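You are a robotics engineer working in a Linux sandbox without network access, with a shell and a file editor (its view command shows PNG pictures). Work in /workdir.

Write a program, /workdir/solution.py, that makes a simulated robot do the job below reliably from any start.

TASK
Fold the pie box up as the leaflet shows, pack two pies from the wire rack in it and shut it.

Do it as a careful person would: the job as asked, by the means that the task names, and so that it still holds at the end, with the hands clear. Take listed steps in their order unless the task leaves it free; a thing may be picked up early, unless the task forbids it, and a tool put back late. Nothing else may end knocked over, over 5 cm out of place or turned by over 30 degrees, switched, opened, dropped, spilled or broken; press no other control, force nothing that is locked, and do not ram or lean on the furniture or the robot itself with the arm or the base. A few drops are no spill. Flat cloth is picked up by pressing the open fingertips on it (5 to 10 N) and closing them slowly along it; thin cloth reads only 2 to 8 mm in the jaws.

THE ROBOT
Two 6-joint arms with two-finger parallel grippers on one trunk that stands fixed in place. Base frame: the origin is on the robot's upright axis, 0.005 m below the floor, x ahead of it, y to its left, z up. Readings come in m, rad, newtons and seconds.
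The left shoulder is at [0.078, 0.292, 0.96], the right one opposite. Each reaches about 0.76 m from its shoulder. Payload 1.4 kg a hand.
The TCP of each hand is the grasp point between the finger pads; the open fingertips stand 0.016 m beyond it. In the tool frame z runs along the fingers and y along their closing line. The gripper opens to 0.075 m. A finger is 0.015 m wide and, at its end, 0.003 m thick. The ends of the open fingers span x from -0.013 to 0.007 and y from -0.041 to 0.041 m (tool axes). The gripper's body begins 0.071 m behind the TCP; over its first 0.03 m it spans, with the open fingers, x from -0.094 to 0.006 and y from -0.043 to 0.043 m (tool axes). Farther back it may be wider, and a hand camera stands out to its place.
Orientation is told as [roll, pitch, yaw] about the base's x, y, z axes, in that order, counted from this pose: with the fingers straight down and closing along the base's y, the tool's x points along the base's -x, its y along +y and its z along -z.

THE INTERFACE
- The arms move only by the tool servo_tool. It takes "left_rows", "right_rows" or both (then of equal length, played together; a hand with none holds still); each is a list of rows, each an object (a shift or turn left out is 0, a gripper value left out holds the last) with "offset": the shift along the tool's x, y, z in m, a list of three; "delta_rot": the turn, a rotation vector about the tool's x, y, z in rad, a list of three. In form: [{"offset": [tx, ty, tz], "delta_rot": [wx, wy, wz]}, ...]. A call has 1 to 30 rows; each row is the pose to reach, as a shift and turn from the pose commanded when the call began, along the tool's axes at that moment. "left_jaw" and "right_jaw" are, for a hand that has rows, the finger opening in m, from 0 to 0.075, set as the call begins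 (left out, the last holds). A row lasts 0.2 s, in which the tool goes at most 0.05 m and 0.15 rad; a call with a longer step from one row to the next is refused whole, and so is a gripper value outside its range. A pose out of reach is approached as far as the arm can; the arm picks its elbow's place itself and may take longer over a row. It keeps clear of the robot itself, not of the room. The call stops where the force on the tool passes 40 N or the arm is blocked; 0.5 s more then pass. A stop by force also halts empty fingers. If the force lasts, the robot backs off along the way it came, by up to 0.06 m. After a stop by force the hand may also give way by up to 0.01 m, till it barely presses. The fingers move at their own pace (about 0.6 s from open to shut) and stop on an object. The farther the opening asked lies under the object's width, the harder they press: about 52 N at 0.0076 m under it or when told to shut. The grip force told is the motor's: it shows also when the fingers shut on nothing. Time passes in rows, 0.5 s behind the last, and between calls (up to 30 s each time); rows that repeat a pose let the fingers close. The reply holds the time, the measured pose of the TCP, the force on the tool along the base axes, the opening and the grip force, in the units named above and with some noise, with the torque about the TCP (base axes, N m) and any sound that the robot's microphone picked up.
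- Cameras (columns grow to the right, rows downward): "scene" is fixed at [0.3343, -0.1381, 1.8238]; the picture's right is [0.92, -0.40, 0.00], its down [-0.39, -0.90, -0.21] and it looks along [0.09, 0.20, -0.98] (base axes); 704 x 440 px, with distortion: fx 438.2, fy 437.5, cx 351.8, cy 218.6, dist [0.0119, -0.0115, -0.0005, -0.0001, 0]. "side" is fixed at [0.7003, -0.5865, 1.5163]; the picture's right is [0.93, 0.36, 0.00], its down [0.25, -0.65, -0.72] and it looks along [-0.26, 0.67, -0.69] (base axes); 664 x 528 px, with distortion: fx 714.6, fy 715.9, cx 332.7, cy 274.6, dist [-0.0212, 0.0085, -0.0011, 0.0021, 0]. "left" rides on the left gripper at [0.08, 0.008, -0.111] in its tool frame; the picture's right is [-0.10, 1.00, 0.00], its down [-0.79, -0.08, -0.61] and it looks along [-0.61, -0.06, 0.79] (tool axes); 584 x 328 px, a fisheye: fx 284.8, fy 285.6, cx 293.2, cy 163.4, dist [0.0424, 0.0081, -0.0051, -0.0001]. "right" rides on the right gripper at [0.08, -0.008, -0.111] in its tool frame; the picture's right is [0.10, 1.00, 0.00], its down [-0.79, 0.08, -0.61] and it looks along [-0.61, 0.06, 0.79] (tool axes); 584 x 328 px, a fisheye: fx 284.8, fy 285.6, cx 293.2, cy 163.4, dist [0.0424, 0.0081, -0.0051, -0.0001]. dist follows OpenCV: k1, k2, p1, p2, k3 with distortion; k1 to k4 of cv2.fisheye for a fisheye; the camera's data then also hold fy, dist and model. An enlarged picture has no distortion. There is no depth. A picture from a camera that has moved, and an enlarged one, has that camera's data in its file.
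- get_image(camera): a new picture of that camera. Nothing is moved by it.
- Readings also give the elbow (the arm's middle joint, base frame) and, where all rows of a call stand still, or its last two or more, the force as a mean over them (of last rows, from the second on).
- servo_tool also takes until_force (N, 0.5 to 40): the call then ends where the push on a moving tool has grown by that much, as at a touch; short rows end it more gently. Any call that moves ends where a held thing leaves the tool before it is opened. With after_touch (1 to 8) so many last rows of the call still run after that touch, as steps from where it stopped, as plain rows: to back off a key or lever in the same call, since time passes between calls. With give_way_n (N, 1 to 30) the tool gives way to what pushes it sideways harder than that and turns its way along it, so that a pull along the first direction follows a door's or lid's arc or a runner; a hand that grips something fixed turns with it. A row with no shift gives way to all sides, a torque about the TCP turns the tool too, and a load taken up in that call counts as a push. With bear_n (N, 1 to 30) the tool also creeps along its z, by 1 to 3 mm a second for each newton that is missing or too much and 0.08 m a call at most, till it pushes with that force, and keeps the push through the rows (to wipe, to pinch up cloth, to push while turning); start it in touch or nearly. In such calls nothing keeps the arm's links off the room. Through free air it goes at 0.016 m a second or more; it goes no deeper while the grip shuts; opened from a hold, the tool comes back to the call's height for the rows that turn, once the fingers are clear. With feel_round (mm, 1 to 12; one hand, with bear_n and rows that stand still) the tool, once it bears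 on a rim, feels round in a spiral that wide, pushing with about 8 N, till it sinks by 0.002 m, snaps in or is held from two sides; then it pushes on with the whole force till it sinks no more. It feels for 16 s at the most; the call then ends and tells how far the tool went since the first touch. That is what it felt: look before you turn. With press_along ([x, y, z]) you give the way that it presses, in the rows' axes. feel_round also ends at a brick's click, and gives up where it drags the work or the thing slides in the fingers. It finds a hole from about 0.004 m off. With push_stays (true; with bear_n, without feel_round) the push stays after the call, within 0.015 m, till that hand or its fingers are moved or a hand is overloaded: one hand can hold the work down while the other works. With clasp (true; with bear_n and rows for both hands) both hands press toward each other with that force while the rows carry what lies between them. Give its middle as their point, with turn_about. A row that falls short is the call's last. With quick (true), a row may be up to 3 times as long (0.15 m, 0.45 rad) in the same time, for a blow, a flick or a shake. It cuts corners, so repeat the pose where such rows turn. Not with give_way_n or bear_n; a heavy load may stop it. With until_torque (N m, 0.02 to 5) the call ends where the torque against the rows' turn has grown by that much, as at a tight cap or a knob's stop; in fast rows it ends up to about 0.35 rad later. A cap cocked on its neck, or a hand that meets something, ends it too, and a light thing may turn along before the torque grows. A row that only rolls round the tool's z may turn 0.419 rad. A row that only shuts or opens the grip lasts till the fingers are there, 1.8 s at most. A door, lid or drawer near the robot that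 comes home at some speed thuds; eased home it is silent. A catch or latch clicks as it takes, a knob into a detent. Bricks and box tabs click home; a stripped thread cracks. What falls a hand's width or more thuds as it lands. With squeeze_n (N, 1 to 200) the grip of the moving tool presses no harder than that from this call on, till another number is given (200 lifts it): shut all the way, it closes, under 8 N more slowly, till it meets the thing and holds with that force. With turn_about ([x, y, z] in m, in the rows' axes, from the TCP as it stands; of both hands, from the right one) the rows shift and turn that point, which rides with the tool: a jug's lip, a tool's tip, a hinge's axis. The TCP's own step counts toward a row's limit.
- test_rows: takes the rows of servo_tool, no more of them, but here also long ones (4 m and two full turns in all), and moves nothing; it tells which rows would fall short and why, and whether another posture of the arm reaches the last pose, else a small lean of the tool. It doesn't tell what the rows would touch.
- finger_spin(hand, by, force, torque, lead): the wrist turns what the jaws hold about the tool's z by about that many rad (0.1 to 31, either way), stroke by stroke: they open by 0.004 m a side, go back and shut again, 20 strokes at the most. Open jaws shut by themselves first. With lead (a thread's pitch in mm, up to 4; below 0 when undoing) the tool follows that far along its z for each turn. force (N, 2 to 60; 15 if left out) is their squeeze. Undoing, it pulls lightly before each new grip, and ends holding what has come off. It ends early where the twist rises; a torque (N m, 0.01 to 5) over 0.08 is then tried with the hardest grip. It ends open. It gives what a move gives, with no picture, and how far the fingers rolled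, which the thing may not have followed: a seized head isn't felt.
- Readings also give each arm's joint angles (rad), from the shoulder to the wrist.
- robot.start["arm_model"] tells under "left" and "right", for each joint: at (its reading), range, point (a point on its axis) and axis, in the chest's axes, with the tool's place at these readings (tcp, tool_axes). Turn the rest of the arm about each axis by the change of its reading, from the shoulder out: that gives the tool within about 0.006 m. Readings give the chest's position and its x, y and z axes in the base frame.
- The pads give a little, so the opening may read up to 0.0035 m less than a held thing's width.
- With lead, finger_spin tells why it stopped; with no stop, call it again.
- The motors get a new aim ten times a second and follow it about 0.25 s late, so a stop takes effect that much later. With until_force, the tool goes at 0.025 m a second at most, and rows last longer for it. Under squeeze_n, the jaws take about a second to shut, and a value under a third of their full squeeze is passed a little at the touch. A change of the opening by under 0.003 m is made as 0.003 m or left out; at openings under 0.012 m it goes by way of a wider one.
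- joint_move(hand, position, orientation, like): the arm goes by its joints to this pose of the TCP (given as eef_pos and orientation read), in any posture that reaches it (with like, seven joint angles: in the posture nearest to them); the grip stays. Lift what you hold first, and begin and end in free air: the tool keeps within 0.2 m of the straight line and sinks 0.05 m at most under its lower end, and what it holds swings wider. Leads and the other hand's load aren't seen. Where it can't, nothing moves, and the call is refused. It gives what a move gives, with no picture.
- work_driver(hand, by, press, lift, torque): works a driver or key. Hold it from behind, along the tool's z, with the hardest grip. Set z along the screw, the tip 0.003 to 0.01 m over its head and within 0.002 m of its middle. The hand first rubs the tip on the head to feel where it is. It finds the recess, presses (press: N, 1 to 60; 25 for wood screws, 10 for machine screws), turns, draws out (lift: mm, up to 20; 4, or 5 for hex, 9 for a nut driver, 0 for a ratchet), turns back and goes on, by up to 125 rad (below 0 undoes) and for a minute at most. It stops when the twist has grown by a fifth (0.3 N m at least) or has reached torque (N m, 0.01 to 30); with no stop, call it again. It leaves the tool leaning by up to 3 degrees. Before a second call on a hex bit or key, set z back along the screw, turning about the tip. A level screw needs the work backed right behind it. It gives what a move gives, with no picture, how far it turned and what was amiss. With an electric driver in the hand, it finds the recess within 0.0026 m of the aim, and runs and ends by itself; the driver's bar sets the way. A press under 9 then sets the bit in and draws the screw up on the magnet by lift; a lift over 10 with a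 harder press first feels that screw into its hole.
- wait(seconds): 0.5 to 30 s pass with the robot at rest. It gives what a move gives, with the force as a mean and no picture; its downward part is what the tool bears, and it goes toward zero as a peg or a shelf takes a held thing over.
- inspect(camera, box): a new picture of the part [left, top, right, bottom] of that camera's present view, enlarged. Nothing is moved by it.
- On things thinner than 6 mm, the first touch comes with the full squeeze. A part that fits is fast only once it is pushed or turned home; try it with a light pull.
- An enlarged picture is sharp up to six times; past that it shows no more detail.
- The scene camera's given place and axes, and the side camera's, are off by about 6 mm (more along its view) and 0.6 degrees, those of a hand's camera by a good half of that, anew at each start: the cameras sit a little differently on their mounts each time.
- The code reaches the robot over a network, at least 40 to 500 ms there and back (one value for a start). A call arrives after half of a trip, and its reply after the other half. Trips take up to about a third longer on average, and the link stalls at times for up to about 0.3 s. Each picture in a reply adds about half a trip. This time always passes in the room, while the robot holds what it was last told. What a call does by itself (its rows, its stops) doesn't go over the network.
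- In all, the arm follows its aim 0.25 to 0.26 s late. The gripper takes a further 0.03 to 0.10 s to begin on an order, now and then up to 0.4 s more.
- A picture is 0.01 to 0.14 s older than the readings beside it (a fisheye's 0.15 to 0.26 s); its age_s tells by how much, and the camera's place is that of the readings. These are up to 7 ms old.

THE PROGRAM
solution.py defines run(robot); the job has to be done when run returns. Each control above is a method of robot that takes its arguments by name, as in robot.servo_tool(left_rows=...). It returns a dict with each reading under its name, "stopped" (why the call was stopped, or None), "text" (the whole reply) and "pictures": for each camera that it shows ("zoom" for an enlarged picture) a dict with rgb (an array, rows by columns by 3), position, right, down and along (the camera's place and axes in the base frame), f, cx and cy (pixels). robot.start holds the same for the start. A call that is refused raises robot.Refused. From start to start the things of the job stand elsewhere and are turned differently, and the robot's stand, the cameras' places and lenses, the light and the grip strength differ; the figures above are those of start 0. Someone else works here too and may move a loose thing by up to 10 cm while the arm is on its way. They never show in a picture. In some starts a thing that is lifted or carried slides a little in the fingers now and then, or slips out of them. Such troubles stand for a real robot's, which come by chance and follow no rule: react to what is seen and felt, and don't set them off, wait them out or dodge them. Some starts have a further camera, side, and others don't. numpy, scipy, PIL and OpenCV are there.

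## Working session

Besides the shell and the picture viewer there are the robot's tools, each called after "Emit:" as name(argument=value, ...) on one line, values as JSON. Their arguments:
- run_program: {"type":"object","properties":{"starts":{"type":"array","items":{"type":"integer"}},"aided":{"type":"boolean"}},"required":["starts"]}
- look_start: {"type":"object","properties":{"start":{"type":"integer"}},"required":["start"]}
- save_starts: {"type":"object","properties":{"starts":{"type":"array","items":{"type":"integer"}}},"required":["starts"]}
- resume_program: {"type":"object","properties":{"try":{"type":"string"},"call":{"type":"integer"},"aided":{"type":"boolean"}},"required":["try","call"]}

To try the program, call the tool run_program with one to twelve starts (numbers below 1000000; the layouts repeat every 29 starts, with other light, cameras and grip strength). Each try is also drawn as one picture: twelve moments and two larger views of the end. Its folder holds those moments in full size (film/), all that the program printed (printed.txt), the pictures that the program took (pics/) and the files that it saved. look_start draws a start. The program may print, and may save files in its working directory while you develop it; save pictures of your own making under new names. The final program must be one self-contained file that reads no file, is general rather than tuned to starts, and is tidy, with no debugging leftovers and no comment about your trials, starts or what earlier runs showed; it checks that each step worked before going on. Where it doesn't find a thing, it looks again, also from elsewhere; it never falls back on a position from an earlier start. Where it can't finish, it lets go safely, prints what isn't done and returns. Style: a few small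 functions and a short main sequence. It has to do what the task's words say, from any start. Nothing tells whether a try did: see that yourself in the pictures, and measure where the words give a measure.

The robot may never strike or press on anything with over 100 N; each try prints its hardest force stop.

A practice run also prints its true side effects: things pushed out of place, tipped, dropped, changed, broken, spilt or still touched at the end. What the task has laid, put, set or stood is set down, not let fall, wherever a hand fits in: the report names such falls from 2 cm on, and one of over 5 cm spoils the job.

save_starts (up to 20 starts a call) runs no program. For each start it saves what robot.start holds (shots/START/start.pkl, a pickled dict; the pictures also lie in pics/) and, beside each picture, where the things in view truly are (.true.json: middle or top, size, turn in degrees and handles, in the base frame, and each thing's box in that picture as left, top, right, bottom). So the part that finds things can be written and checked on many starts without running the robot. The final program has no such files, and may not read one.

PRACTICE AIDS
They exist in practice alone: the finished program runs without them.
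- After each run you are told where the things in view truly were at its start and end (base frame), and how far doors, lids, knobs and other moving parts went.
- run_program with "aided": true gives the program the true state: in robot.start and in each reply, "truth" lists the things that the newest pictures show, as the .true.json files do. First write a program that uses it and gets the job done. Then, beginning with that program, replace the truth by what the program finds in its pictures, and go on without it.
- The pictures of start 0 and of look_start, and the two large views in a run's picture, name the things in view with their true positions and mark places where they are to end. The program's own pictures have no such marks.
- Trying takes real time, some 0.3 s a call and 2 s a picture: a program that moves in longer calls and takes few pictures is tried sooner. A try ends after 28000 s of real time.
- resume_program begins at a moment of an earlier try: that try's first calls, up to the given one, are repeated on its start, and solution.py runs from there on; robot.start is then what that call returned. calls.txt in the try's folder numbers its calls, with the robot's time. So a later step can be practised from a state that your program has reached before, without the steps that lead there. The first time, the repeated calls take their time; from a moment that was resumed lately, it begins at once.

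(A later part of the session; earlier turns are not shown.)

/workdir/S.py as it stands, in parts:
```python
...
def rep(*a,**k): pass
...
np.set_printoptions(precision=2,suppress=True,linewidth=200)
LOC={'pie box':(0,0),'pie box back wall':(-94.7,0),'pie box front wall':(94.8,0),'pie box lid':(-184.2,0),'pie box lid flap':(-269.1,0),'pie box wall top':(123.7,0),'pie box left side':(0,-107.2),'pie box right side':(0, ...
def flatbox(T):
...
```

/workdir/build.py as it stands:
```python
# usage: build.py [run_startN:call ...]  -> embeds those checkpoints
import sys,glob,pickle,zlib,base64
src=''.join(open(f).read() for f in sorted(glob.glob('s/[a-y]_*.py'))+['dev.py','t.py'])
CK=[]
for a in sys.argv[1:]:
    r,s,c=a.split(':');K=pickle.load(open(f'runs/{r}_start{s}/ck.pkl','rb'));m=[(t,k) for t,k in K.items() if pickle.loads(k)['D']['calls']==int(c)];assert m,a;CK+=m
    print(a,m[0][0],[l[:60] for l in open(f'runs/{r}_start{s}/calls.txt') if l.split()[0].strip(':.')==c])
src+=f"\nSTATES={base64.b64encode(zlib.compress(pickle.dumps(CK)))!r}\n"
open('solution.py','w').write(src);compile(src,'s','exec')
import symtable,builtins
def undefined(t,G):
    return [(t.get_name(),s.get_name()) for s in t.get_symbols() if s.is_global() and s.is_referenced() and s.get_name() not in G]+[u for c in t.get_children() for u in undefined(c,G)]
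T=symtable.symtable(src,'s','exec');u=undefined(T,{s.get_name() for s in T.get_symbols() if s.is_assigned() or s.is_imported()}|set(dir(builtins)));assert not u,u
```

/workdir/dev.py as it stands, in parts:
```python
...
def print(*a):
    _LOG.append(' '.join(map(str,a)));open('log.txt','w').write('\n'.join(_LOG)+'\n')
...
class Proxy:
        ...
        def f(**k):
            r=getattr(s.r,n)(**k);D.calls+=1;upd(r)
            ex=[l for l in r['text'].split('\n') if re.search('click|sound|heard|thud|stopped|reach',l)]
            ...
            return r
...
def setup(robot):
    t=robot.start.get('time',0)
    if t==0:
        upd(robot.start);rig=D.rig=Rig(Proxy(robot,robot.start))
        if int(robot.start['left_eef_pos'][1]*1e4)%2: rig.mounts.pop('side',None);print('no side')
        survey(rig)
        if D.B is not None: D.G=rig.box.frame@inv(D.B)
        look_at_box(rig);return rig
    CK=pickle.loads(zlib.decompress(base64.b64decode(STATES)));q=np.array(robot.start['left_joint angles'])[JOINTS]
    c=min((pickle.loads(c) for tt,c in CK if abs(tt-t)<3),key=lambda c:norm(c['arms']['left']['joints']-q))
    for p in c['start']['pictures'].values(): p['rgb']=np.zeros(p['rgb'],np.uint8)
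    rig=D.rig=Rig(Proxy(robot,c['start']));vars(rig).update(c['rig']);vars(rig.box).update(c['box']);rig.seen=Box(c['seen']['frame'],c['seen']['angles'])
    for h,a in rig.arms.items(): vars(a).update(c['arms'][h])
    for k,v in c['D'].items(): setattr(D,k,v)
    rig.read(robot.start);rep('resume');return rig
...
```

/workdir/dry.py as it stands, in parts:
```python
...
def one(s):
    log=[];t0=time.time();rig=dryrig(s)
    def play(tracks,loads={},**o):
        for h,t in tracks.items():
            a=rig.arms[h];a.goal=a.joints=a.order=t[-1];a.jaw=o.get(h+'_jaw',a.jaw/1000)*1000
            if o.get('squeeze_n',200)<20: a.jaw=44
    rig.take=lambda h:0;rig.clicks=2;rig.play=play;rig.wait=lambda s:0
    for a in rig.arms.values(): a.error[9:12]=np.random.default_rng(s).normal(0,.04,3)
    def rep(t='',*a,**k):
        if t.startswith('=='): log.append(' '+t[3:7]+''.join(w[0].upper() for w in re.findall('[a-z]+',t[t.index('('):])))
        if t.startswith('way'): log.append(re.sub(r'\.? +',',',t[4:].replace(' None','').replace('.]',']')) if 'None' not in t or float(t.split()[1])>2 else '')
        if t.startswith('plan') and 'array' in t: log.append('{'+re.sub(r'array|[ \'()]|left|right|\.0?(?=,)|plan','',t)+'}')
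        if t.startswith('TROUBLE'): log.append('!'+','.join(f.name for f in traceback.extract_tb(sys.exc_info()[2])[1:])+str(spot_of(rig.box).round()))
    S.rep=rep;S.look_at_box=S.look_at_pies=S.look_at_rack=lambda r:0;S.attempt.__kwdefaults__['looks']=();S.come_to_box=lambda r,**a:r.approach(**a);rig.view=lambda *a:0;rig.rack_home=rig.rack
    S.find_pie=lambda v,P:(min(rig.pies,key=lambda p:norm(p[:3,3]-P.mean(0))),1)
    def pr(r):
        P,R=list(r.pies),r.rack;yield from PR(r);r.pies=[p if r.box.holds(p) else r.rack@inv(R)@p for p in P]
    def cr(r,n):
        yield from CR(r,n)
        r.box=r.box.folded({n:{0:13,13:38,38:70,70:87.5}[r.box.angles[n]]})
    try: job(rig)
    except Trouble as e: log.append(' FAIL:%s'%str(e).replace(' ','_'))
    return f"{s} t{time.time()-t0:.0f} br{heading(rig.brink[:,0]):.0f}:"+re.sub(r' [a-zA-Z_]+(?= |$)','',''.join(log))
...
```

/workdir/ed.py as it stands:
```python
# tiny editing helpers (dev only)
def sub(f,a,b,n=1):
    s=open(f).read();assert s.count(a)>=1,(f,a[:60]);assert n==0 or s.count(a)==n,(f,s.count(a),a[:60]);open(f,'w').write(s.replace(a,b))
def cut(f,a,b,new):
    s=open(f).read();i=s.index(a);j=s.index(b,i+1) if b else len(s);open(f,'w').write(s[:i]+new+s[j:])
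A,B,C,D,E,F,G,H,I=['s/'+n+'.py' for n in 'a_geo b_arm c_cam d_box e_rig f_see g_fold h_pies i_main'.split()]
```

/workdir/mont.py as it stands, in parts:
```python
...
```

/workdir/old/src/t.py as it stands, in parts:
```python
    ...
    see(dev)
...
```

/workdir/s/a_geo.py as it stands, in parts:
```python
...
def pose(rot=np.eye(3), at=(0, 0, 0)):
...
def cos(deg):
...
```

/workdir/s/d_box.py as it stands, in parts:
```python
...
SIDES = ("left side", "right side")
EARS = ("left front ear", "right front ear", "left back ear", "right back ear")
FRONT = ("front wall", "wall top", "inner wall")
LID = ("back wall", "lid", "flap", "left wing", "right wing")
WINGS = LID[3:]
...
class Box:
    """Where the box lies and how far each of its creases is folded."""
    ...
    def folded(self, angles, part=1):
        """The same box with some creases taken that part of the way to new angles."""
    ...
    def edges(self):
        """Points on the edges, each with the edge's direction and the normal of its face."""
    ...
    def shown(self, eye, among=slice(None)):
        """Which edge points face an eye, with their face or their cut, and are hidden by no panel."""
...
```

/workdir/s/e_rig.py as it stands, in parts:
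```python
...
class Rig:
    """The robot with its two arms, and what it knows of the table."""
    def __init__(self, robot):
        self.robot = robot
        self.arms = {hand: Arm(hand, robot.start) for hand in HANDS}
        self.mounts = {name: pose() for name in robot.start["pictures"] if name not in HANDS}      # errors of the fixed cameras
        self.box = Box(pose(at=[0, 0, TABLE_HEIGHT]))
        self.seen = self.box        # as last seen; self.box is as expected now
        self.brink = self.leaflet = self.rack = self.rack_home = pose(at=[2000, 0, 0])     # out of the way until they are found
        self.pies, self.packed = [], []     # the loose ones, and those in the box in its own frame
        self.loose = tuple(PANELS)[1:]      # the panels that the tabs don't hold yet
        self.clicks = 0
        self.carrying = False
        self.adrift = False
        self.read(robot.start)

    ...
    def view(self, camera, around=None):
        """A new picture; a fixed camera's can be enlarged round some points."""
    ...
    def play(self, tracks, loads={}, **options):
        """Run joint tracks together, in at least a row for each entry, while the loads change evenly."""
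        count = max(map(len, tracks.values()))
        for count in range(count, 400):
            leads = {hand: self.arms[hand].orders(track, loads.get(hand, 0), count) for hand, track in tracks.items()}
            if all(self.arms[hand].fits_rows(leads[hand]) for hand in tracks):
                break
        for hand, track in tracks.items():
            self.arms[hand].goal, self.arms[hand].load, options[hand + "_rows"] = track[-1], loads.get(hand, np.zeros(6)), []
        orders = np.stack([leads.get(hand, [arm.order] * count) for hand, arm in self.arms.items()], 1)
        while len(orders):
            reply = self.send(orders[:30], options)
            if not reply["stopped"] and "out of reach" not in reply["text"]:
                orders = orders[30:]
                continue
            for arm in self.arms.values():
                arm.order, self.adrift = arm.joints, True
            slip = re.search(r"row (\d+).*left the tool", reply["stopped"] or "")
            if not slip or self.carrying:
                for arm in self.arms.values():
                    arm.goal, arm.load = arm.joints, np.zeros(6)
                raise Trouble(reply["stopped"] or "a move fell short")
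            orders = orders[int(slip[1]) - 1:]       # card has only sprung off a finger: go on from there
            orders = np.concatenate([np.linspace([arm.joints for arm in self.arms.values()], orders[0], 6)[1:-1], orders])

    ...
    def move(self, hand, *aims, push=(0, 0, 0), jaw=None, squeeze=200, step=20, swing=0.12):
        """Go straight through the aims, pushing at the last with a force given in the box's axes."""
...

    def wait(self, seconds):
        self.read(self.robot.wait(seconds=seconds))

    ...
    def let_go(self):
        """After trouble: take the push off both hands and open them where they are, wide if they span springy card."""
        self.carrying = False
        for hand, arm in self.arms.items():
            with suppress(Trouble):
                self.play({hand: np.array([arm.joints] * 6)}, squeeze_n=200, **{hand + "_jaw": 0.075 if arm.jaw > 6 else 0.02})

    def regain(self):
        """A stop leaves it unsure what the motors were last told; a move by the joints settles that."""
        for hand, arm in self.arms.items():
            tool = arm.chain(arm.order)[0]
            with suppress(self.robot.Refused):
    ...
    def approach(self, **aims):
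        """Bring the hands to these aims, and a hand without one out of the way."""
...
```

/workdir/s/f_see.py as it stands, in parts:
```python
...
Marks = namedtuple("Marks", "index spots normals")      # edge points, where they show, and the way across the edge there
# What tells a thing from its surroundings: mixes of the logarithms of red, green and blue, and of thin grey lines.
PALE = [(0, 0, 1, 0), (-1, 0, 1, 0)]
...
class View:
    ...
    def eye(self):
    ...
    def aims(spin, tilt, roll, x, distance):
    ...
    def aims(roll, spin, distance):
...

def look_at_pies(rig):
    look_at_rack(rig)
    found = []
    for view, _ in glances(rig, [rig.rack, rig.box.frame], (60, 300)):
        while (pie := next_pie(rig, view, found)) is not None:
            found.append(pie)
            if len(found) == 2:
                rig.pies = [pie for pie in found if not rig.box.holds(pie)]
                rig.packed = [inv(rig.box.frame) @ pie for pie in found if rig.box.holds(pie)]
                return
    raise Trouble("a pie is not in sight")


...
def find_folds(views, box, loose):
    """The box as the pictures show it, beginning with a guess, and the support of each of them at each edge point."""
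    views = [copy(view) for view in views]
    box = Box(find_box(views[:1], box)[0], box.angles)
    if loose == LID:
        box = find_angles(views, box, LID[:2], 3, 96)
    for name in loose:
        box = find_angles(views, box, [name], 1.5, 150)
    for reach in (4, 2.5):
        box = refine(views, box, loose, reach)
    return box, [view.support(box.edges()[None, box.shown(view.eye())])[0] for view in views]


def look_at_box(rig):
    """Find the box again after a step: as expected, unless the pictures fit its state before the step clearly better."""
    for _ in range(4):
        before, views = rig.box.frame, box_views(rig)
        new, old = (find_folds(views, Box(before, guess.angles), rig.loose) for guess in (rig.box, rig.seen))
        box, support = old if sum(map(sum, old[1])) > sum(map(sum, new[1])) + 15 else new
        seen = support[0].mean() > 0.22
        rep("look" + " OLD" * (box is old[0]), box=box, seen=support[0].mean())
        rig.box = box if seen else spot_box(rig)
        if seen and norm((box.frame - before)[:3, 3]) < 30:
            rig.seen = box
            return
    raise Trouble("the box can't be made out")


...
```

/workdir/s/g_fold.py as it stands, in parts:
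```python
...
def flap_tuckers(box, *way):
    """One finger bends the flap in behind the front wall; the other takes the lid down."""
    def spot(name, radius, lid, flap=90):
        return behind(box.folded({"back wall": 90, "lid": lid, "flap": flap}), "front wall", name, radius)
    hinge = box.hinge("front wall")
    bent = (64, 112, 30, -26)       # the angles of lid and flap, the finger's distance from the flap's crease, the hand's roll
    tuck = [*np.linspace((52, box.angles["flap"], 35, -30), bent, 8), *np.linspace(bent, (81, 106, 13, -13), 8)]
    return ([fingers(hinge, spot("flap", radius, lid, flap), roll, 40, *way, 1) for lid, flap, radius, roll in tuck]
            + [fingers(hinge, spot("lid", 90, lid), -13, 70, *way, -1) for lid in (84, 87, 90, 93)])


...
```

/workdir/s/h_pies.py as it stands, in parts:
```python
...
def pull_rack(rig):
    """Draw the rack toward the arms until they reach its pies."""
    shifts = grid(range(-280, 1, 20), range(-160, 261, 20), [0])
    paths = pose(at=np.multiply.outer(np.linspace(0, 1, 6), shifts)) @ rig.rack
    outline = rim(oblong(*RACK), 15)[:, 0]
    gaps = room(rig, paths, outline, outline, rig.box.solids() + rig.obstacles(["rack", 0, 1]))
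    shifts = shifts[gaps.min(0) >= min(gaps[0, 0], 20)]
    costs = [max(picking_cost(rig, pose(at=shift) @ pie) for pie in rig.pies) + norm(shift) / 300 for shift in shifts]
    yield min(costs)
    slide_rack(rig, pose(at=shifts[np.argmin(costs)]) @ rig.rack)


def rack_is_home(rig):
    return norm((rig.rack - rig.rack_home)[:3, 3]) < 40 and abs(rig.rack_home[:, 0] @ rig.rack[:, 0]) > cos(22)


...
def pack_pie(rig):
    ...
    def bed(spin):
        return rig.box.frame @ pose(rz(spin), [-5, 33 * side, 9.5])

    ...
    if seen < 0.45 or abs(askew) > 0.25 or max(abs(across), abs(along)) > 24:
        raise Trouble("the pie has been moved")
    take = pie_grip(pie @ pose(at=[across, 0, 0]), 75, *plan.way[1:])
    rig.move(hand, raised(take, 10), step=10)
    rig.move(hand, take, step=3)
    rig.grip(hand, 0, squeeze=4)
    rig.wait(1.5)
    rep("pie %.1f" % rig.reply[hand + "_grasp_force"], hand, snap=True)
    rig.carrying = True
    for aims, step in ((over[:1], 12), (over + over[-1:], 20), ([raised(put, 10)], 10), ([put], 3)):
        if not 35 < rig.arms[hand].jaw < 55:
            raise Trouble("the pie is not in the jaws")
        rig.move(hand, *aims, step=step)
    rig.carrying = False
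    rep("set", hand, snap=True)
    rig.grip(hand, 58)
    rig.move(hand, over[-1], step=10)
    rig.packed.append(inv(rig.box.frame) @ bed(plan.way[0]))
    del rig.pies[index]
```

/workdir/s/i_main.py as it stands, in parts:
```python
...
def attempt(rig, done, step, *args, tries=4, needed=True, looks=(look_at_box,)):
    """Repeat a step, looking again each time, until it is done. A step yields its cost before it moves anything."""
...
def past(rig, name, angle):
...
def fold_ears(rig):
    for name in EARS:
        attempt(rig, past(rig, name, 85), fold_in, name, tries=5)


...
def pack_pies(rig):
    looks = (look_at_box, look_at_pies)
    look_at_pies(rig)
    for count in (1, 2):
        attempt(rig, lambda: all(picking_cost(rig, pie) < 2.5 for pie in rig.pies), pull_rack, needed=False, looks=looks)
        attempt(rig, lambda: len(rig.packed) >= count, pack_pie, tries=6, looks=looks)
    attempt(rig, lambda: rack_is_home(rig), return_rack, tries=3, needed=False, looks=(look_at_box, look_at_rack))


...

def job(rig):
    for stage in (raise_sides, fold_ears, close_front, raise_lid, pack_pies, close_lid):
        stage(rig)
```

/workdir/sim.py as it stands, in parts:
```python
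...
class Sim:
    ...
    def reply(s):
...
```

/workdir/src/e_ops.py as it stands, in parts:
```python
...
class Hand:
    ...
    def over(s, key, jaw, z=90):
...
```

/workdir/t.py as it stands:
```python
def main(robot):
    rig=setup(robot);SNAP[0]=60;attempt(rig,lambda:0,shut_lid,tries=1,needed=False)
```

```bash
cd /workdir && python3 - <<'E'
from ed import *
sub(F,'''        new, old = (find_folds(views, Box(before, guess.angles), rig.loose) for guess in (rig.box, rig.seen))
        box, support = old if sum(map(sum, old[1])) > sum(map(sum, new[1])) + 15 else new
        seen = support[0].mean() > 0.22
        rep("look" + " OLD" * (box is old[0]), box=box, seen=support[0].mean())
''','''        old, found = Box(before, rig.seen.angles), find_folds(views, rig.box, rig.loose)
        if norm((old.edges() - rig.box.edges())[:, 0], axis=1).mean() > 8:
            found = max(found._replace(votes=found.votes + 10), find_folds(views, old, rig.loose))
        box, seen = found.box, found.clarity > 0.22
        rep("look", box=box, seen=found.clarity)
''')
sub(F,'''    return box, [view.support(box.edges()[None, box.shown(view.eye())])[0] for view in views]
''','''    support = [view.support(box.edges()[None, box.shown(view.eye())]) for view in views]
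    return Sighting(np.hstack(support).sum(), support[0].mean(), box)
''')
sub(F,'''beginning with a guess, and the support of each of them at each edge point."""''','''beginning with a guess."""''')
sub(F,'''# What tells a thing''','''Sighting = namedtuple("Sighting", "votes clarity box")      # support by all pictures, and its mean in the first
# What tells a thing''')
E
cat > x.py <<'E'
from S import *
b=Box(pose()).folded(dict.fromkeys(SIDES,88))
def d(a,c): return norm((a.edges()-c.edges())[:,0],axis=1).mean().round(1)
print(d(b,b.folded({EARS[0]:90})),d(b,b.folded({SIDES[0]:60})))
b=b.folded(dict.fromkeys(EARS,90));c=b.folded({'front wall':21});print(d(b,c),d(c,c.folded(dict.fromkeys(FRONT,90))))
c=c.folded(dict.fromkeys(FRONT,90));e=c.folded({'back wall':39});print(d(c,e),d(e,e.folded({WINGS[0]:90})))
e=e.folded(dict.fromkeys(WINGS,90)).folded({'flap':56});f=e.folded({'back wall':48,'lid':42});print(d(e,f),d(f,f.folded(dict.fromkeys(LID,89))),d(f,f.folded({'back wall':90,'lid':50})))
E
python3 x.py; grep -h END runs/071_start{42,53}/log.txt; cat runs/074_start12/log.txt | cut -c1-130 | tail -32
```

```text
2.2 2.3
4.6 14.1
28.2 2.0
24.4 41.1 30.5
END [('-6 34 15', 0), ('-4 -32 15', 0)] LS90 LF90 LB90 RB89 FW89 WT91 IW88 BW87 LID87 FL91 LW89 RW90 RS90 RF90
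END [('-5 33 15', 0), ('-5 -32 15', 0)] LS89 RS89 LF90 RF90 LB90 RB90 FW89 BW87 LID90 FL89 LW89 RW90 WT90 IW90
force c894 [2 -1 0] -0/0 |BW90 LID7 |e[-2 1 1] w74 P[1 0 0]
force c895 [1 -1 0] -0/0 |LID14 |e[-3 1 1] w74 P[2 0 -1]
force c896 [1 -1 0] -0/0 |LID23 |e[0 4 3] w74 P[1 0 -1]
force c897 [1 -1 0] -0/0 |LID29 |e[-1 4 4] w74 P[2 0 -2]
force c898 [1 -1 0] -0/0 |LID38 |e[-2 2 1] w74 P[3 0 -3]
force c899 [1 -1 0] 0/0 |LID48 |e[-1 0 -2] w74 P[2 0 -2]
force c900 [1 -1 0] -0/0 |LID57 |e[-1 -1 -3] w71 P[1 0 -1]
released (30, -1) c902 [3 -1 0] 0/0 |FL50 |e[-1 -1 -2] w71 P[1 0 -1]
force c905 [4 -1 0] -0/0 | |e[0 -1 -2] w71 P[1 0 0] |e[1 -4 -3] w40 P[0 0 0]
force c906 [4 -1 0] -0/0 |FL58 |e[0 -2 -1] w71 P[1 0 0] |e[1 -1 -1] w40 P[0 0 0]
force c908 [4 -1 0] 0/0 |FL63 |e[1 -1 0] w71 P[2 0 0] |e[2 4 3] w40 P[-1 0 -1]
force c909 [4 -1 0] 0/0 |FL69 |e[0 -1 0] w71 P[2 0 0] |e[4 3 3] w40 P[-1 0 -1]
force c910 [4 -1 0] 0/0 |LID59 FL78 |e[1 -1 0] w71 P[2 0 -1] |e[4 3 3] w40 P[-2 0 -2]
force c911 [4 -2 0] 0/0 |LID61 FL88 |e[1 -1 0] w71 P[3 0 -1] |e[3 1 0] w40 P[-2 0 -2]
force c912 [4 -2 0] -0/0 |FL94 |e[1 0 1] w71 P[3 0 -1] |e[5 2 1] w40 P[-2 0 -2]
force c913 [4 -2 0] -0/0 |BW87 LID68 FL99 |e[0 -1 0] w71 P[4 0 -2] |e[4 1 0] w40 P[-3 -1 -2]
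force c914 [4 -2 0] -0/0 | |e[0 -1 0] w71 P[4 1 -2] |e[4 1 0] w40 P[-3 -1 -2]
force c915 [4 -2 0] -0/0 | |e[0 0 0] w71 P[4 1 -2] |e[2 1 2] w40 P[-3 0 -2]
force c916 [4 -2 0] -1/0 |LID70 |e[0 0 1] w71 P[5 1 -3] |e[1 1 2] w40 P[-3 0 -2]
force c917 [4 -2 0] -1/0 |LID74 |e[0 -1 -1] w71 P[5 1 -3] |e[-1 1 0] w40 P[-3 0 -2]
force c918 [4 -2 0] -1/0 | |e[0 0 0] w71 P[5 0 -3] |e[0 1 3] w40 P[-3 0 -3]
force c919 [4 -2 0] -0/0 |LID79 FL94 |e[0 0 0] w71 P[6 0 -3] |e[1 0 0] w40 P[-3 0 -3]
force c920 [4 -2 0] -1/0 | |e[0 -1 0] w71 P[6 0 -3] |e[0 1 2] w40 P[-2 0 -3]
force c921 [4 -2 0] -1/0 |LID84 |e[0 -1 -1] w71 P[6 0 -3] |e[0 0 0] w40 P[-2 0 -3]
force c924 [13 -2 0] 2/0 | |e[2 1 0] w71 P[3 -1 -2] |e[3 -1 1] w70 P[0 2 -6]
force c927 [13 -2 0] 2/0 |LID95 FL84 |e[1 0 0] w71 P[2 -1 -2] |e[5 -6 -10] w70 P[1 -1 1]
force c928 [13 -2 0] 2/0 | |e[0 -1 0] w71 P[2 -1 -2] |e[3 -1 -1] w70 P[0 0 1]
force c929 [13 -2 0] 2/0 | |e[0 -1 0] w71 P[2 -1 -2] |e[-1 4 5] w70 P[0 0 0]
pressed c930 [13 -2 0] 2/0 | |e[-1 4 5] w70 P[0 0 0]
up c932 [13 -2 0] 2/0 | |e[1 -2 -2] w71 P[-1 0 1]
look 0.42 err(-2 1 0 FL84>59) c938 [13 -2 0] 2/0 |
END [('-11 34 15', 0), ('-4 -34 15', 0)] LS90 RS90 LF90 LB90 RB90 FW89 WT90 IW89 BW88 LID95 LW90 FL84 RW90 RF90
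```

```bash
cd /workdir && python3 - <<'E'
from ed import *
sub(G,'bent = (64, 112, 30, -26)','bent = (64, 118, 30, -26)')
sub(G,'(81, 106, 13, -13)','(81, 110, 13, -13)')
sub(I,'''    for name in EARS:
        attempt(rig, past(rig, name, 85), fold_in, name, tries=5)
''','''    for angle, name in product((85, 76), EARS):
        attempt(rig, past(rig, name, angle), fold_in, name, tries=5)
''')
sub(E,'''        self.brink = self.leaflet = self.rack = self.rack_home = pose(at=[2000, 0, 0])     # out of the way until they are found
''','''        self.brink = self.leaflet = self.rack = pose(at=[2000, 0, 0])     # out of the way until they are found
        self.rack_home = None       # where the rack stood, once it has been pulled
''')
sub(E,'''        self.carrying = False
        self.adrift = False
''','''        self.way_back = None        # while a pie is carried: the hand, and the aims that would set it down again
        self.adrift = False
''')
sub(E,'if not slip or self.carrying:','if not slip or self.way_back:')
sub(E,'''        """After trouble: take the push off both hands and open them where they are, wide if they span springy card."""
        self.carrying = False
''','''        """After trouble: set a pie down, take the push off both hands and open them, wide if they span springy card."""
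        with suppress(Trouble):
            if self.way_back and self.has_pie(self.way_back[0]):
                self.move(*self.way_back, step=6)
        self.way_back = None
''')
sub(E,'''    def wait(self, seconds):''','''    def has_pie(self, hand):
        return 35 < self.arms[hand].jaw < 55 and "left the tool" not in self.reply["text"]

    def wait(self, seconds):''')
sub(H,'''    rig.carrying = True
''','''    rig.way_back = hand, over[0], take
''')
sub(H,'if not 35 < rig.arms[hand].jaw < 55:','if not rig.has_pie(hand):')
sub(H,'    rig.carrying = False\n','    rig.way_back = None\n')
sub(F,'''    look_at_pies(rig)
    rig.rack_home = rig.rack
''','''    look_at_pies(rig)
    look_at_box(rig)
''')
sub('dev.py','''        look_at_box(rig);return rig''','''        return rig''')
sub(H,'''    yield min(costs)
''','''    yield min(costs)
    if rig.rack_home is None:
        rig.rack_home = rig.rack
''')
sub(H,'''    return norm((rig.rack - rig.rack_home)[:3, 3]) < 40 and abs(rig.rack_home[:, 0] @ rig.rack[:, 0]) > cos(22)
''','''    home = rig.rack_home
    return home is None or norm((rig.rack - home)[:3, 3]) < 40 and abs(home[:, 0] @ rig.rack[:, 0]) > cos(22)
''')
sub(I,'''    attempt(rig, lambda: rack_is_home(rig), return_rack, tries=3, needed=False, looks=(look_at_box, look_at_rack))
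''','''    with suppress(Trouble):
        tidy_up(rig)


def tidy_up(rig):
    attempt(rig, lambda: rack_is_home(rig), return_rack, tries=3, looks=(look_at_box, look_at_rack))
''')
cut(I,'def job(rig)',None,'''STAGES = {survey: "finding the things", raise_sides: "folding up the sides", fold_ears: "folding in the ears",
          close_front: "closing the front wall", raise_lid: "folding the back wall, wings and flap",
          pack_pies: "packing the pies", close_lid: "shutting the lid", tidy_up: "putting the rack back if it was pulled"}


def run(robot):
    rig, left = Rig(robot), dict(STAGES)
    try:
        for stage in STAGES:
            stage(rig)
            del left[stage]
    except (Trouble, robot.Refused) as trouble:
        print(f"Stopped because {trouble}. Not done: {'; '.join(left.values())}.")
        rig.let_go()
    with suppress(Trouble):
        rig.approach()
''')
sub('dry.py','    try: job(rig)','    try: [st(rig) for st in list(STAGES)[1:]]')
sub('dry.py',';rig.rack_home=rig.rack','')
sub('dev.py',"vars(rig).update(c['rig']);","vars(rig).update({k:v for k,v in c['rig'].items() if k in vars(rig)});")
E
cat > t_job.py <<'E'
def main(robot):
    rig=setup(robot)
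    for stage in list(STAGES)[1:]: stage(rig)
E
cp t_job.py t.py; python3 build.py; sed -n '/def pack_pie/,$p' s/h_pies.py | tail -24; grep -n "left the tool" runs/068_start*/log.txt | cut -c1-260 | head -5
```

```text
    found, seen = find_pie(rig.view(hand), patch(pie, 30) + [0, 0, 5])
    askew, across, along = (inv(pie) @ found)[[0, 0, 1], [1, 3, 3]]
    rep("hover %.2f %.2f %.0f %.0f" % (seen, askew, across, along), plain=True)
    if seen < 0.45 or abs(askew) > 0.25 or max(abs(across), abs(along)) > 24:
        raise Trouble("the pie has been moved")
    take = pie_grip(pie @ pose(at=[across, 0, 0]), 75, *plan.way[1:])
    rig.move(hand, raised(take, 10), step=10)
    rig.move(hand, take, step=3)
    rig.grip(hand, 0, squeeze=4)
    rig.wait(1.5)
    rep("pie %.1f" % rig.reply[hand + "_grasp_force"], hand, snap=True)
    rig.way_back = hand, over[0], take
    for aims, step in ((over[:1], 12), (over + over[-1:], 20), ([raised(put, 10)], 10), ([put], 3)):
        if not rig.has_pie(hand):
            raise Trouble("the pie is not in the jaws")
        rig.move(hand, *aims, step=step)
    rig.way_back = None
    rep("set", hand, snap=True)
    rig.grip(hand, 58)
    rig.move(hand, over[-1], step=10)
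    rig.packed.append(inv(rig.box.frame) @ bed(plan.way[0]))
    del rig.pies[index]


runs/068_start31/log.txt:63:NOTE c310 ['stopped in row 5 (left hand): the held thing left the tool; the commanded pose is now the measured one']
runs/068_start34/log.txt:22:NOTE c202 ['stopped in row 6 (left hand): the held thing left the tool; the commanded pose is now the measured one']
runs/068_start34/log.txt:228:NOTE c853 ['stopped in row 3 (right hand): the held thing left the tool; the commanded pose is now the measured one']
runs/068_start34/log.txt:229:TROUBLE stopped in row 3 (right hand): the held thing left the tool; the commanded pose is now the measured one c853 [1 0 0] -0/0 | |e[0 0 0] w0 P[0 0 0] |e[-1 0 0] w29 P[0 0 0]
runs/068_start42/log.txt:25:NOTE c220 ['stopped in row 5 (left hand): the held thing left the tool; the commanded pose is now the measured one']
```

```bash
cd /workdir && python3 - <<'E'
from ed import *
sub(H,'''    rig.way_back = hand, over[0], take
''','''    rig.way_back = [hand, take]
''')
sub(H,'''        rig.move(hand, *aims, step=step)
''','''        rig.move(hand, *aims, step=step)
        rig.way_back[1:1] = aims[::-1]
''')
sub('dry.py',"rig.take=lambda h:0;","rig.take=lambda h:0;rig.has_pie=lambda h:1;")
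E
python3 build.py && cp -r s old/s_075 && time python3 dry.py "[0,7]"
```

```text
0 t133 br40: foldLFE0.7,[385,190,-73] foldLW1.2,[485,110,-73] foldRW1.5,[410,110,-61] fold1.5,[385,150,-85]
7 t150 br41: foldRFE1.7,[385,110,-85] foldLW1.5,[435,30,-85] foldRW1.6,[360,110,-73] foldRW1.0,[385,110,-61] fold1.5,[385,150,-85] pull{0.11[r,0.11,,[-45.,25.,2.5],72,-36,20]} retu{-0.45[r,-0.45,,[0.,0.,2.5],72,0,30]}
real	2m31.068s
user	3m22.660s
sys	0m2.118s
```

```bash
cd /workdir && (nohup python3 dry.py "[20,21,22,23,25,28,26,6,2,27,1,3,5,12,13,15,24]" > dry.out 2>&1 &)
```

```text
(no output)
```

Emit:
run_program(starts=[0,4,7,8,9,10,11,14,16,17,18,19], aided=true)

```text
start 0: the program ran to its end; ended at 2450 s after 1142 calls; force stops 0; side effects: none; picture: runs/075_start0/film.png
truly, at the start (base frame, m): pie box middle [0.496, 0.166, 0.737], turned 67.0 degrees; pie middle [0.55, -0.046, 0.763], turned -78.0 degrees; pie box inside top [0.495, 0.166, 0.738], turned 67.0 degrees; pie middle [0.573, -0.131, 0.763], turned -71.0 degrees; pie box left lid wing middle [0.286, 0.152, 0.737], turned to 0.0 degrees (shut 90.0, open 0.0); pie box lid middle [0.327, 0.239, 0.737], turned to -0.0 degrees (shut 90.0, open 0.0); pie box lid flap middle [0.249, 0.273, 0.737], turned to 0.0 degrees (shut 90.0, open 0.0); pie box left back ear middle [0.367, 0.105, 0.737], turned to 0.0 degrees (shut 90.0, open 0.0); pie box back wall middle [0.409, 0.203, 0.737], turned to -0.0 degrees (shut 90.0, open 0.0); pie box right lid wing middle [0.363, 0.329, 0.737], turned to 0.0 degrees (shut 90.0, open 0.0); pie box left side middle [0.453, 0.067, 0.737], turned to 0.0 degrees (shut 90.0, open 0.0); pie box right back ear middle [0.452, 0.301, 0.737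], turned to 0.0 degrees (shut 90.0, open 0.0); pie box right side middle [0.539, 0.264, 0.737], turned to -0.0 degrees (shut 90.0, open 0.0); pie box left front ear middle [0.541, 0.03, 0.737], turned to -0.0 degrees (shut 90.0, open 0.0); pie box front wall middle [0.583, 0.128, 0.737], turned to -0.0 degrees (shut 90.0, open 0.0); pie box wall top middle [0.61, 0.116, 0.737], turned to -0.0 degrees (shut 90.0, open 0.0)
truly, at the end (base frame, m): pie box middle [0.39, 0.09, 0.737], turned 3.0 degrees; pie middle [0.42, 0.096, 0.752], turned 4.0 degrees; pie box inside top [0.39, 0.091, 0.738], turned 3.0 degrees; pie middle [0.355, 0.094, 0.752], turned 2.0 degrees; teal t-shirt middle [0.061, 0.697, 0.759], its own corners (two of the hem, then the upper outer ends) [[0.005, 0.625, 0.737], [0.097, 0.624, 0.75], [0.16, 0.664, 0.746], [-0.03, 0.753, 0.736]], the middle of its top edge [0.165, 0.739, 0.749], 24% lying open; pie box left back ear middle [0.333, 0.152, 0.763], turned to 89.4 degrees (shut 90.0, open 0.0); pie box back wall middle [0.386, 0.16, 0.763], turned to 87.5 degrees (shut 90.0, open 0.0)
truly, parts that move: pie box left lid wing turns from 90 (shut) to 0 (open) degrees: 0 at the start, 0 to 149 on the way, 87.9 at the end; pie box lid turns from 90 (shut) to 0 (open) degrees: -0 at the start, -3.9 to 93.2 on the way, 93 at the end; pie box lid flap turns from 90 (shut) to 0 (open) degrees: 0 at the start, -19.7 to 105.3 on the way, 85.6 at the end; pie box left back ear turns from 90 (shut) to 0 (open) degrees: 0 at the start, -44.1 to 159.5 on the way, 89.4 at the end; pie box back wall turns from 90 (shut) to 0 (open) degrees: -0 at the start, -2.4 to 90.5 on the way, 87.5 at the end; pie box right lid wing turns from 90 (shut) to 0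 (open) degrees: 0 at the start, 0 to 154.4 on the way, 89.7 at the end; pie box left side turns from 90 (shut) to 0 (open) degrees: 0 at the start, 0 to 150.6 on the way, 89.4 at the end; pie box right back ear turns from 90 (shut) to 0 (open) degrees: 0 at the start, -28.8 to 159.2 on the way, 89.4 at the end

start 4: the program ran to its end; ended at 1417 s after 607 calls; force stops 0; side effects: pie box on the floor; picture: runs/075_start4/film.png
truly, at the start (base frame, m): pie box middle [0.486, 0.115, 0.727], turned -17.0 degrees; pie middle [0.455, -0.137, 0.753], turned -20.0 degrees; pie box inside top [0.486, 0.117, 0.729], turned -17.0 degrees; pie middle [0.374, -0.101, 0.753], turned -27.0 degrees; pie box left side middle [0.384, 0.148, 0.727], turned to 0.0 degrees (shut 90.0, open 0.0); pie box left back ear middle [0.412, 0.237, 0.727], turned to 0.0 degrees (shut 90.0, open 0.0); pie box left front ear middle [0.355, 0.057, 0.727], turned to -0.0 degrees (shut 90.0, open 0.0); pie box back wall middle [0.514, 0.206, 0.727], turned to -0.0 degrees (shut 90.0, open 0.0); pie box front wall middle [0.457, 0.025, 0.727], turned to -0.0 degrees (shut 90.0, open 0.0); pie box left lid wing middle [0.45, 0.323, 0.727], turned to 0.0 degrees (shut 90.0, open 0.0); wire rack middle [0.414, -0.119, 0.733], turned -114.0 degrees; pie box wall top middle [0.449, -0.003, 0.727], turned to -0.0 degrees (shut 90.0, open 0.0); pie box inner wall middle [0.44, -0.03, 0.727], turned to -0.0 degrees (shut 90.0, open 0.0); pie box lid middle [0.541, 0.291, 0.727], turned to -0.0 degrees (shut 90.0, open 0.0); pie box right side middle [0.588, 0.083, 0.727], turned to -0.0 degrees (shut 90.0, open 0.0); pie box right back ear middle [0.616, 0.173, 0.727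], turned to 0.0 degrees (shut 90.0, open 0.0)
truly, at the end (base frame, m): pie box middle [0.028, 0.75, -0.003], turned -94.0 degrees; pie middle [0.455, -0.137, 0.753], turned -20.0 degrees; pie box inside top [0.029, 0.75, -0.001], turned -94.0 degrees; pie middle [0.374, -0.101, 0.753], turned -27.0 degrees; napkin middle [0.461, -0.434, 0.747], its own corners [[0.409, -0.457, 0.728], [0.475, -0.524, 0.732], [0.521, -0.487, 0.73], [0.459, -0.306, 0.728]], 28% lying open; wire rack middle [0.414, -0.119, 0.733], turned -114.0 degrees
truly, parts that move: pie box left side turns from 90 (shut) to 0 (open) degrees: 0 at the start, 0 to 145.9 on the way, 85.1 at the end; pie box left back ear turns from 90 (shut) to 0 (open) degrees: 0 at the start, -27 to 0.7 on the way, -10.6 at the end; pie box left front ear turns from 90 (shut) to 0 (open) degrees: -0 at the start, -27 to 160 on the way, 92.2 at the end; pie box back wall turns from 90 (shut) to 0 (open) degrees: -0 at the start, -4.3 to 0.1 on the way, 0 at the end; pie box front wall turns from 90 (shut) to 0 (open) degrees: -0 at the start, -0 to 1.1 on the way, -0 at the end; pie box left lid wing turns from 90 (shut) to 0 (open) degrees: 0 at the start, 0 to 0.1 on the way, 0.1 at the end; pie box wall top turns from 90 (shut) to 0 (open) degrees: -0 at the start, -0.1 to 0.1 on the way, 0 at the end; pie box inner wall turns from 90 (shut) to 0 (open) degrees: -0 at the start, -0.1 to -0 on the way, 0 at the end

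start 7: the program ran to its end; ended at 2184 s after 1030 calls; force stops 0; side effects: none; picture: runs/075_start7/film.png
truly, at the start (base frame, m): pie box middle [0.481, 0.089, 0.723], turned 31.0 degrees; pie middle [0.607, -0.192, 0.749], turned -133.0 degrees; pie box inside top [0.481, 0.09, 0.725], turned 31.0 degrees; pie middle [0.671, -0.132, 0.75], turned -140.0 degrees; pie box left back ear middle [0.341, 0.113, 0.723], turned to 0.0 degrees (shut 90.0, open 0.0); pie box left lid wing middle [0.302, 0.198, 0.723], turned to 0.0 degrees (shut 90.0, open 0.0); pie box left side middle [0.39, 0.033, 0.723], turned to 0.0 degrees (shut 90.0, open 0.0); pie box back wall middle [0.432, 0.169, 0.723], turned to -0.0 degrees (shut 90.0, open 0.0); pie box lid middle [0.385, 0.246, 0.723], turned to 0.0 degrees (shut 90.0, open 0.0); pie box lid flap middle [0.341, 0.318, 0.723], turned to 0.0 degrees (shut 90.0, open 0.0); pie box left front ear middle [0.44, -0.048, 0.723], turned to -0.0 degrees (shut 90.0, open 0.0); pie box right lid wing middle [0.466, 0.298, 0.723], turned to 0.0 degrees (shut 90.0, open 0.0); pie box right back ear middle [0.524, 0.225, 0.723], turned to 0.0 degrees (shut 90.0, open 0.0); pie box front wall middle [0.531, 0.008, 0.723], turned to -0.0 degrees (shut 90.0, open 0.0); pie box right side middle [0.573, 0.144, 0.723], turned to -0.0 degrees (shut 90.0, open 0.0); pie box wall top middle [0.546, -0.017, 0.723], turned to -0.0 degrees (shut 90.0, open 0.0)
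truly, at the end (base frame, m): pie box middle [0.424, 0.107, 0.723], turned 29.0 degrees; pie middle [0.45, 0.127, 0.738], turned -151.0 degrees; pie box inside top [0.423, 0.109, 0.725], turned 29.0 degrees; pie middle [0.39, 0.096, 0.739], turned -151.0 degrees; teal t-shirt middle [0.103, 0.61, 0.745], its own corners (two of the hem, then the upper outer ends) [[0.048, 0.537, 0.724], [0.14, 0.538, 0.737], [0.202, 0.58, 0.733], [0.01, 0.664, 0.723]], the middle of its top edge [0.205, 0.655, 0.736], 24% lying open
truly, parts that move: pie box left back ear turns from 90 (shut) to 0 (open) degrees: 0 at the start, -44.7 to 160.2 on the way, 89.5 at the end; pie box left lid wing turns from 90 (shut) to 0 (open) degrees: 0 at the start, 0 to 151.9 on the way, 89.3 at the end; pie box left side turns from 90 (shut) to 0 (open) degrees: 0 at the start, 0 to 150.8 on the way, 89.4 at the end; pie box back wall turns from 90 (shut) to 0 (open) degrees: -0 at the start, -0.9 to 90.5 on the way, 87.6 at the end; pie box lid turns from 90 (shut) to 0 (open) degrees: 0 at the start, -1.3 to 93.2 on the way, 93.2 at the end; pie box lid flap turns from 90 (shut) to 0 (open) degrees: 0 at the start, -12 to 107.9 on the way, 86.5 at the end; pie box left front ear turns from 90 (shut) to 0 (open) degrees: -0 at the start, -44.7 to 159.1 on the way, 89.6 at the end; pie box right lid wing turns from 90 (shut) to 0 (open) degrees: 0 at the start, 0 to 155.1 on the way, 90 at the end

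start 8: the program ran to its end; ended at 2117 s after 1020 calls; force stops 0; side effects: none; picture: runs/075_start8/film.png
truly, at the start (base frame, m): pie box middle [0.444, -0.099, 0.725], turned -5.0 degrees; pie middle [0.534, -0.4, 0.752], turned -84.0 degrees; pie box inside top [0.444, -0.097, 0.727], turned -5.0 degrees; pie middle [0.548, -0.487, 0.753], turned -77.0 degrees; teal t-shirt middle [0.358, 0.511, 0.747], its own corners (two of the hem, then the upper outer ends) [[0.273, 0.478, 0.725], [0.351, 0.43, 0.739], [0.426, 0.432, 0.735], [0.308, 0.606, 0.725]], the middle of its top edge [0.469, 0.495, 0.738], 24% lying open; wire rack middle [0.541, -0.444, 0.732], turned -171.0 degrees; pie box inner wall middle [0.43, -0.25, 0.725], turned to -0.0 degrees (shut 90.0, open 0.0); pie box lid flap middle [0.468, 0.169, 0.725], turned to 0.0 degrees (shut 90.0, open 0.0); pie box wall top middle [0.432, -0.222, 0.725], turned to -0.0 degrees (shut 90.0, open 0.0); pie box left front ear middle [0.328, -0.184, 0.725], turned to -0.0 degrees (shut 90.0, open 0.0); pie box front wall middle [0.435, -0.193, 0.725], turned to -0.0 degrees (shut 90.0, open 0.0); pie box left lid wing middle [0.365, 0.097, 0.725], turned to 0.0 degrees (shut 90.0, open 0.0); pie box lid middle [0.46, 0.085, 0.725], turned to 0.0 degrees (shut 90.0, open 0.0); napkin middle [0.521, -0.694, 0.745], its own corners [[0.473, -0.727, 0.726], [0.55, -0.78, 0.73], [0.589, -0.736, 0.728], [0.495, -0.569, 0.726]], 28% lying open; pie box right front ear middle [0.541, -0.203, 0.725], turned to -0.0 degrees (shut 90.0, open 0.0); pie box right lid wing middle [0.556, 0.079, 0.725], turned to 0.0 degrees (shut 90.0, open 0.0)
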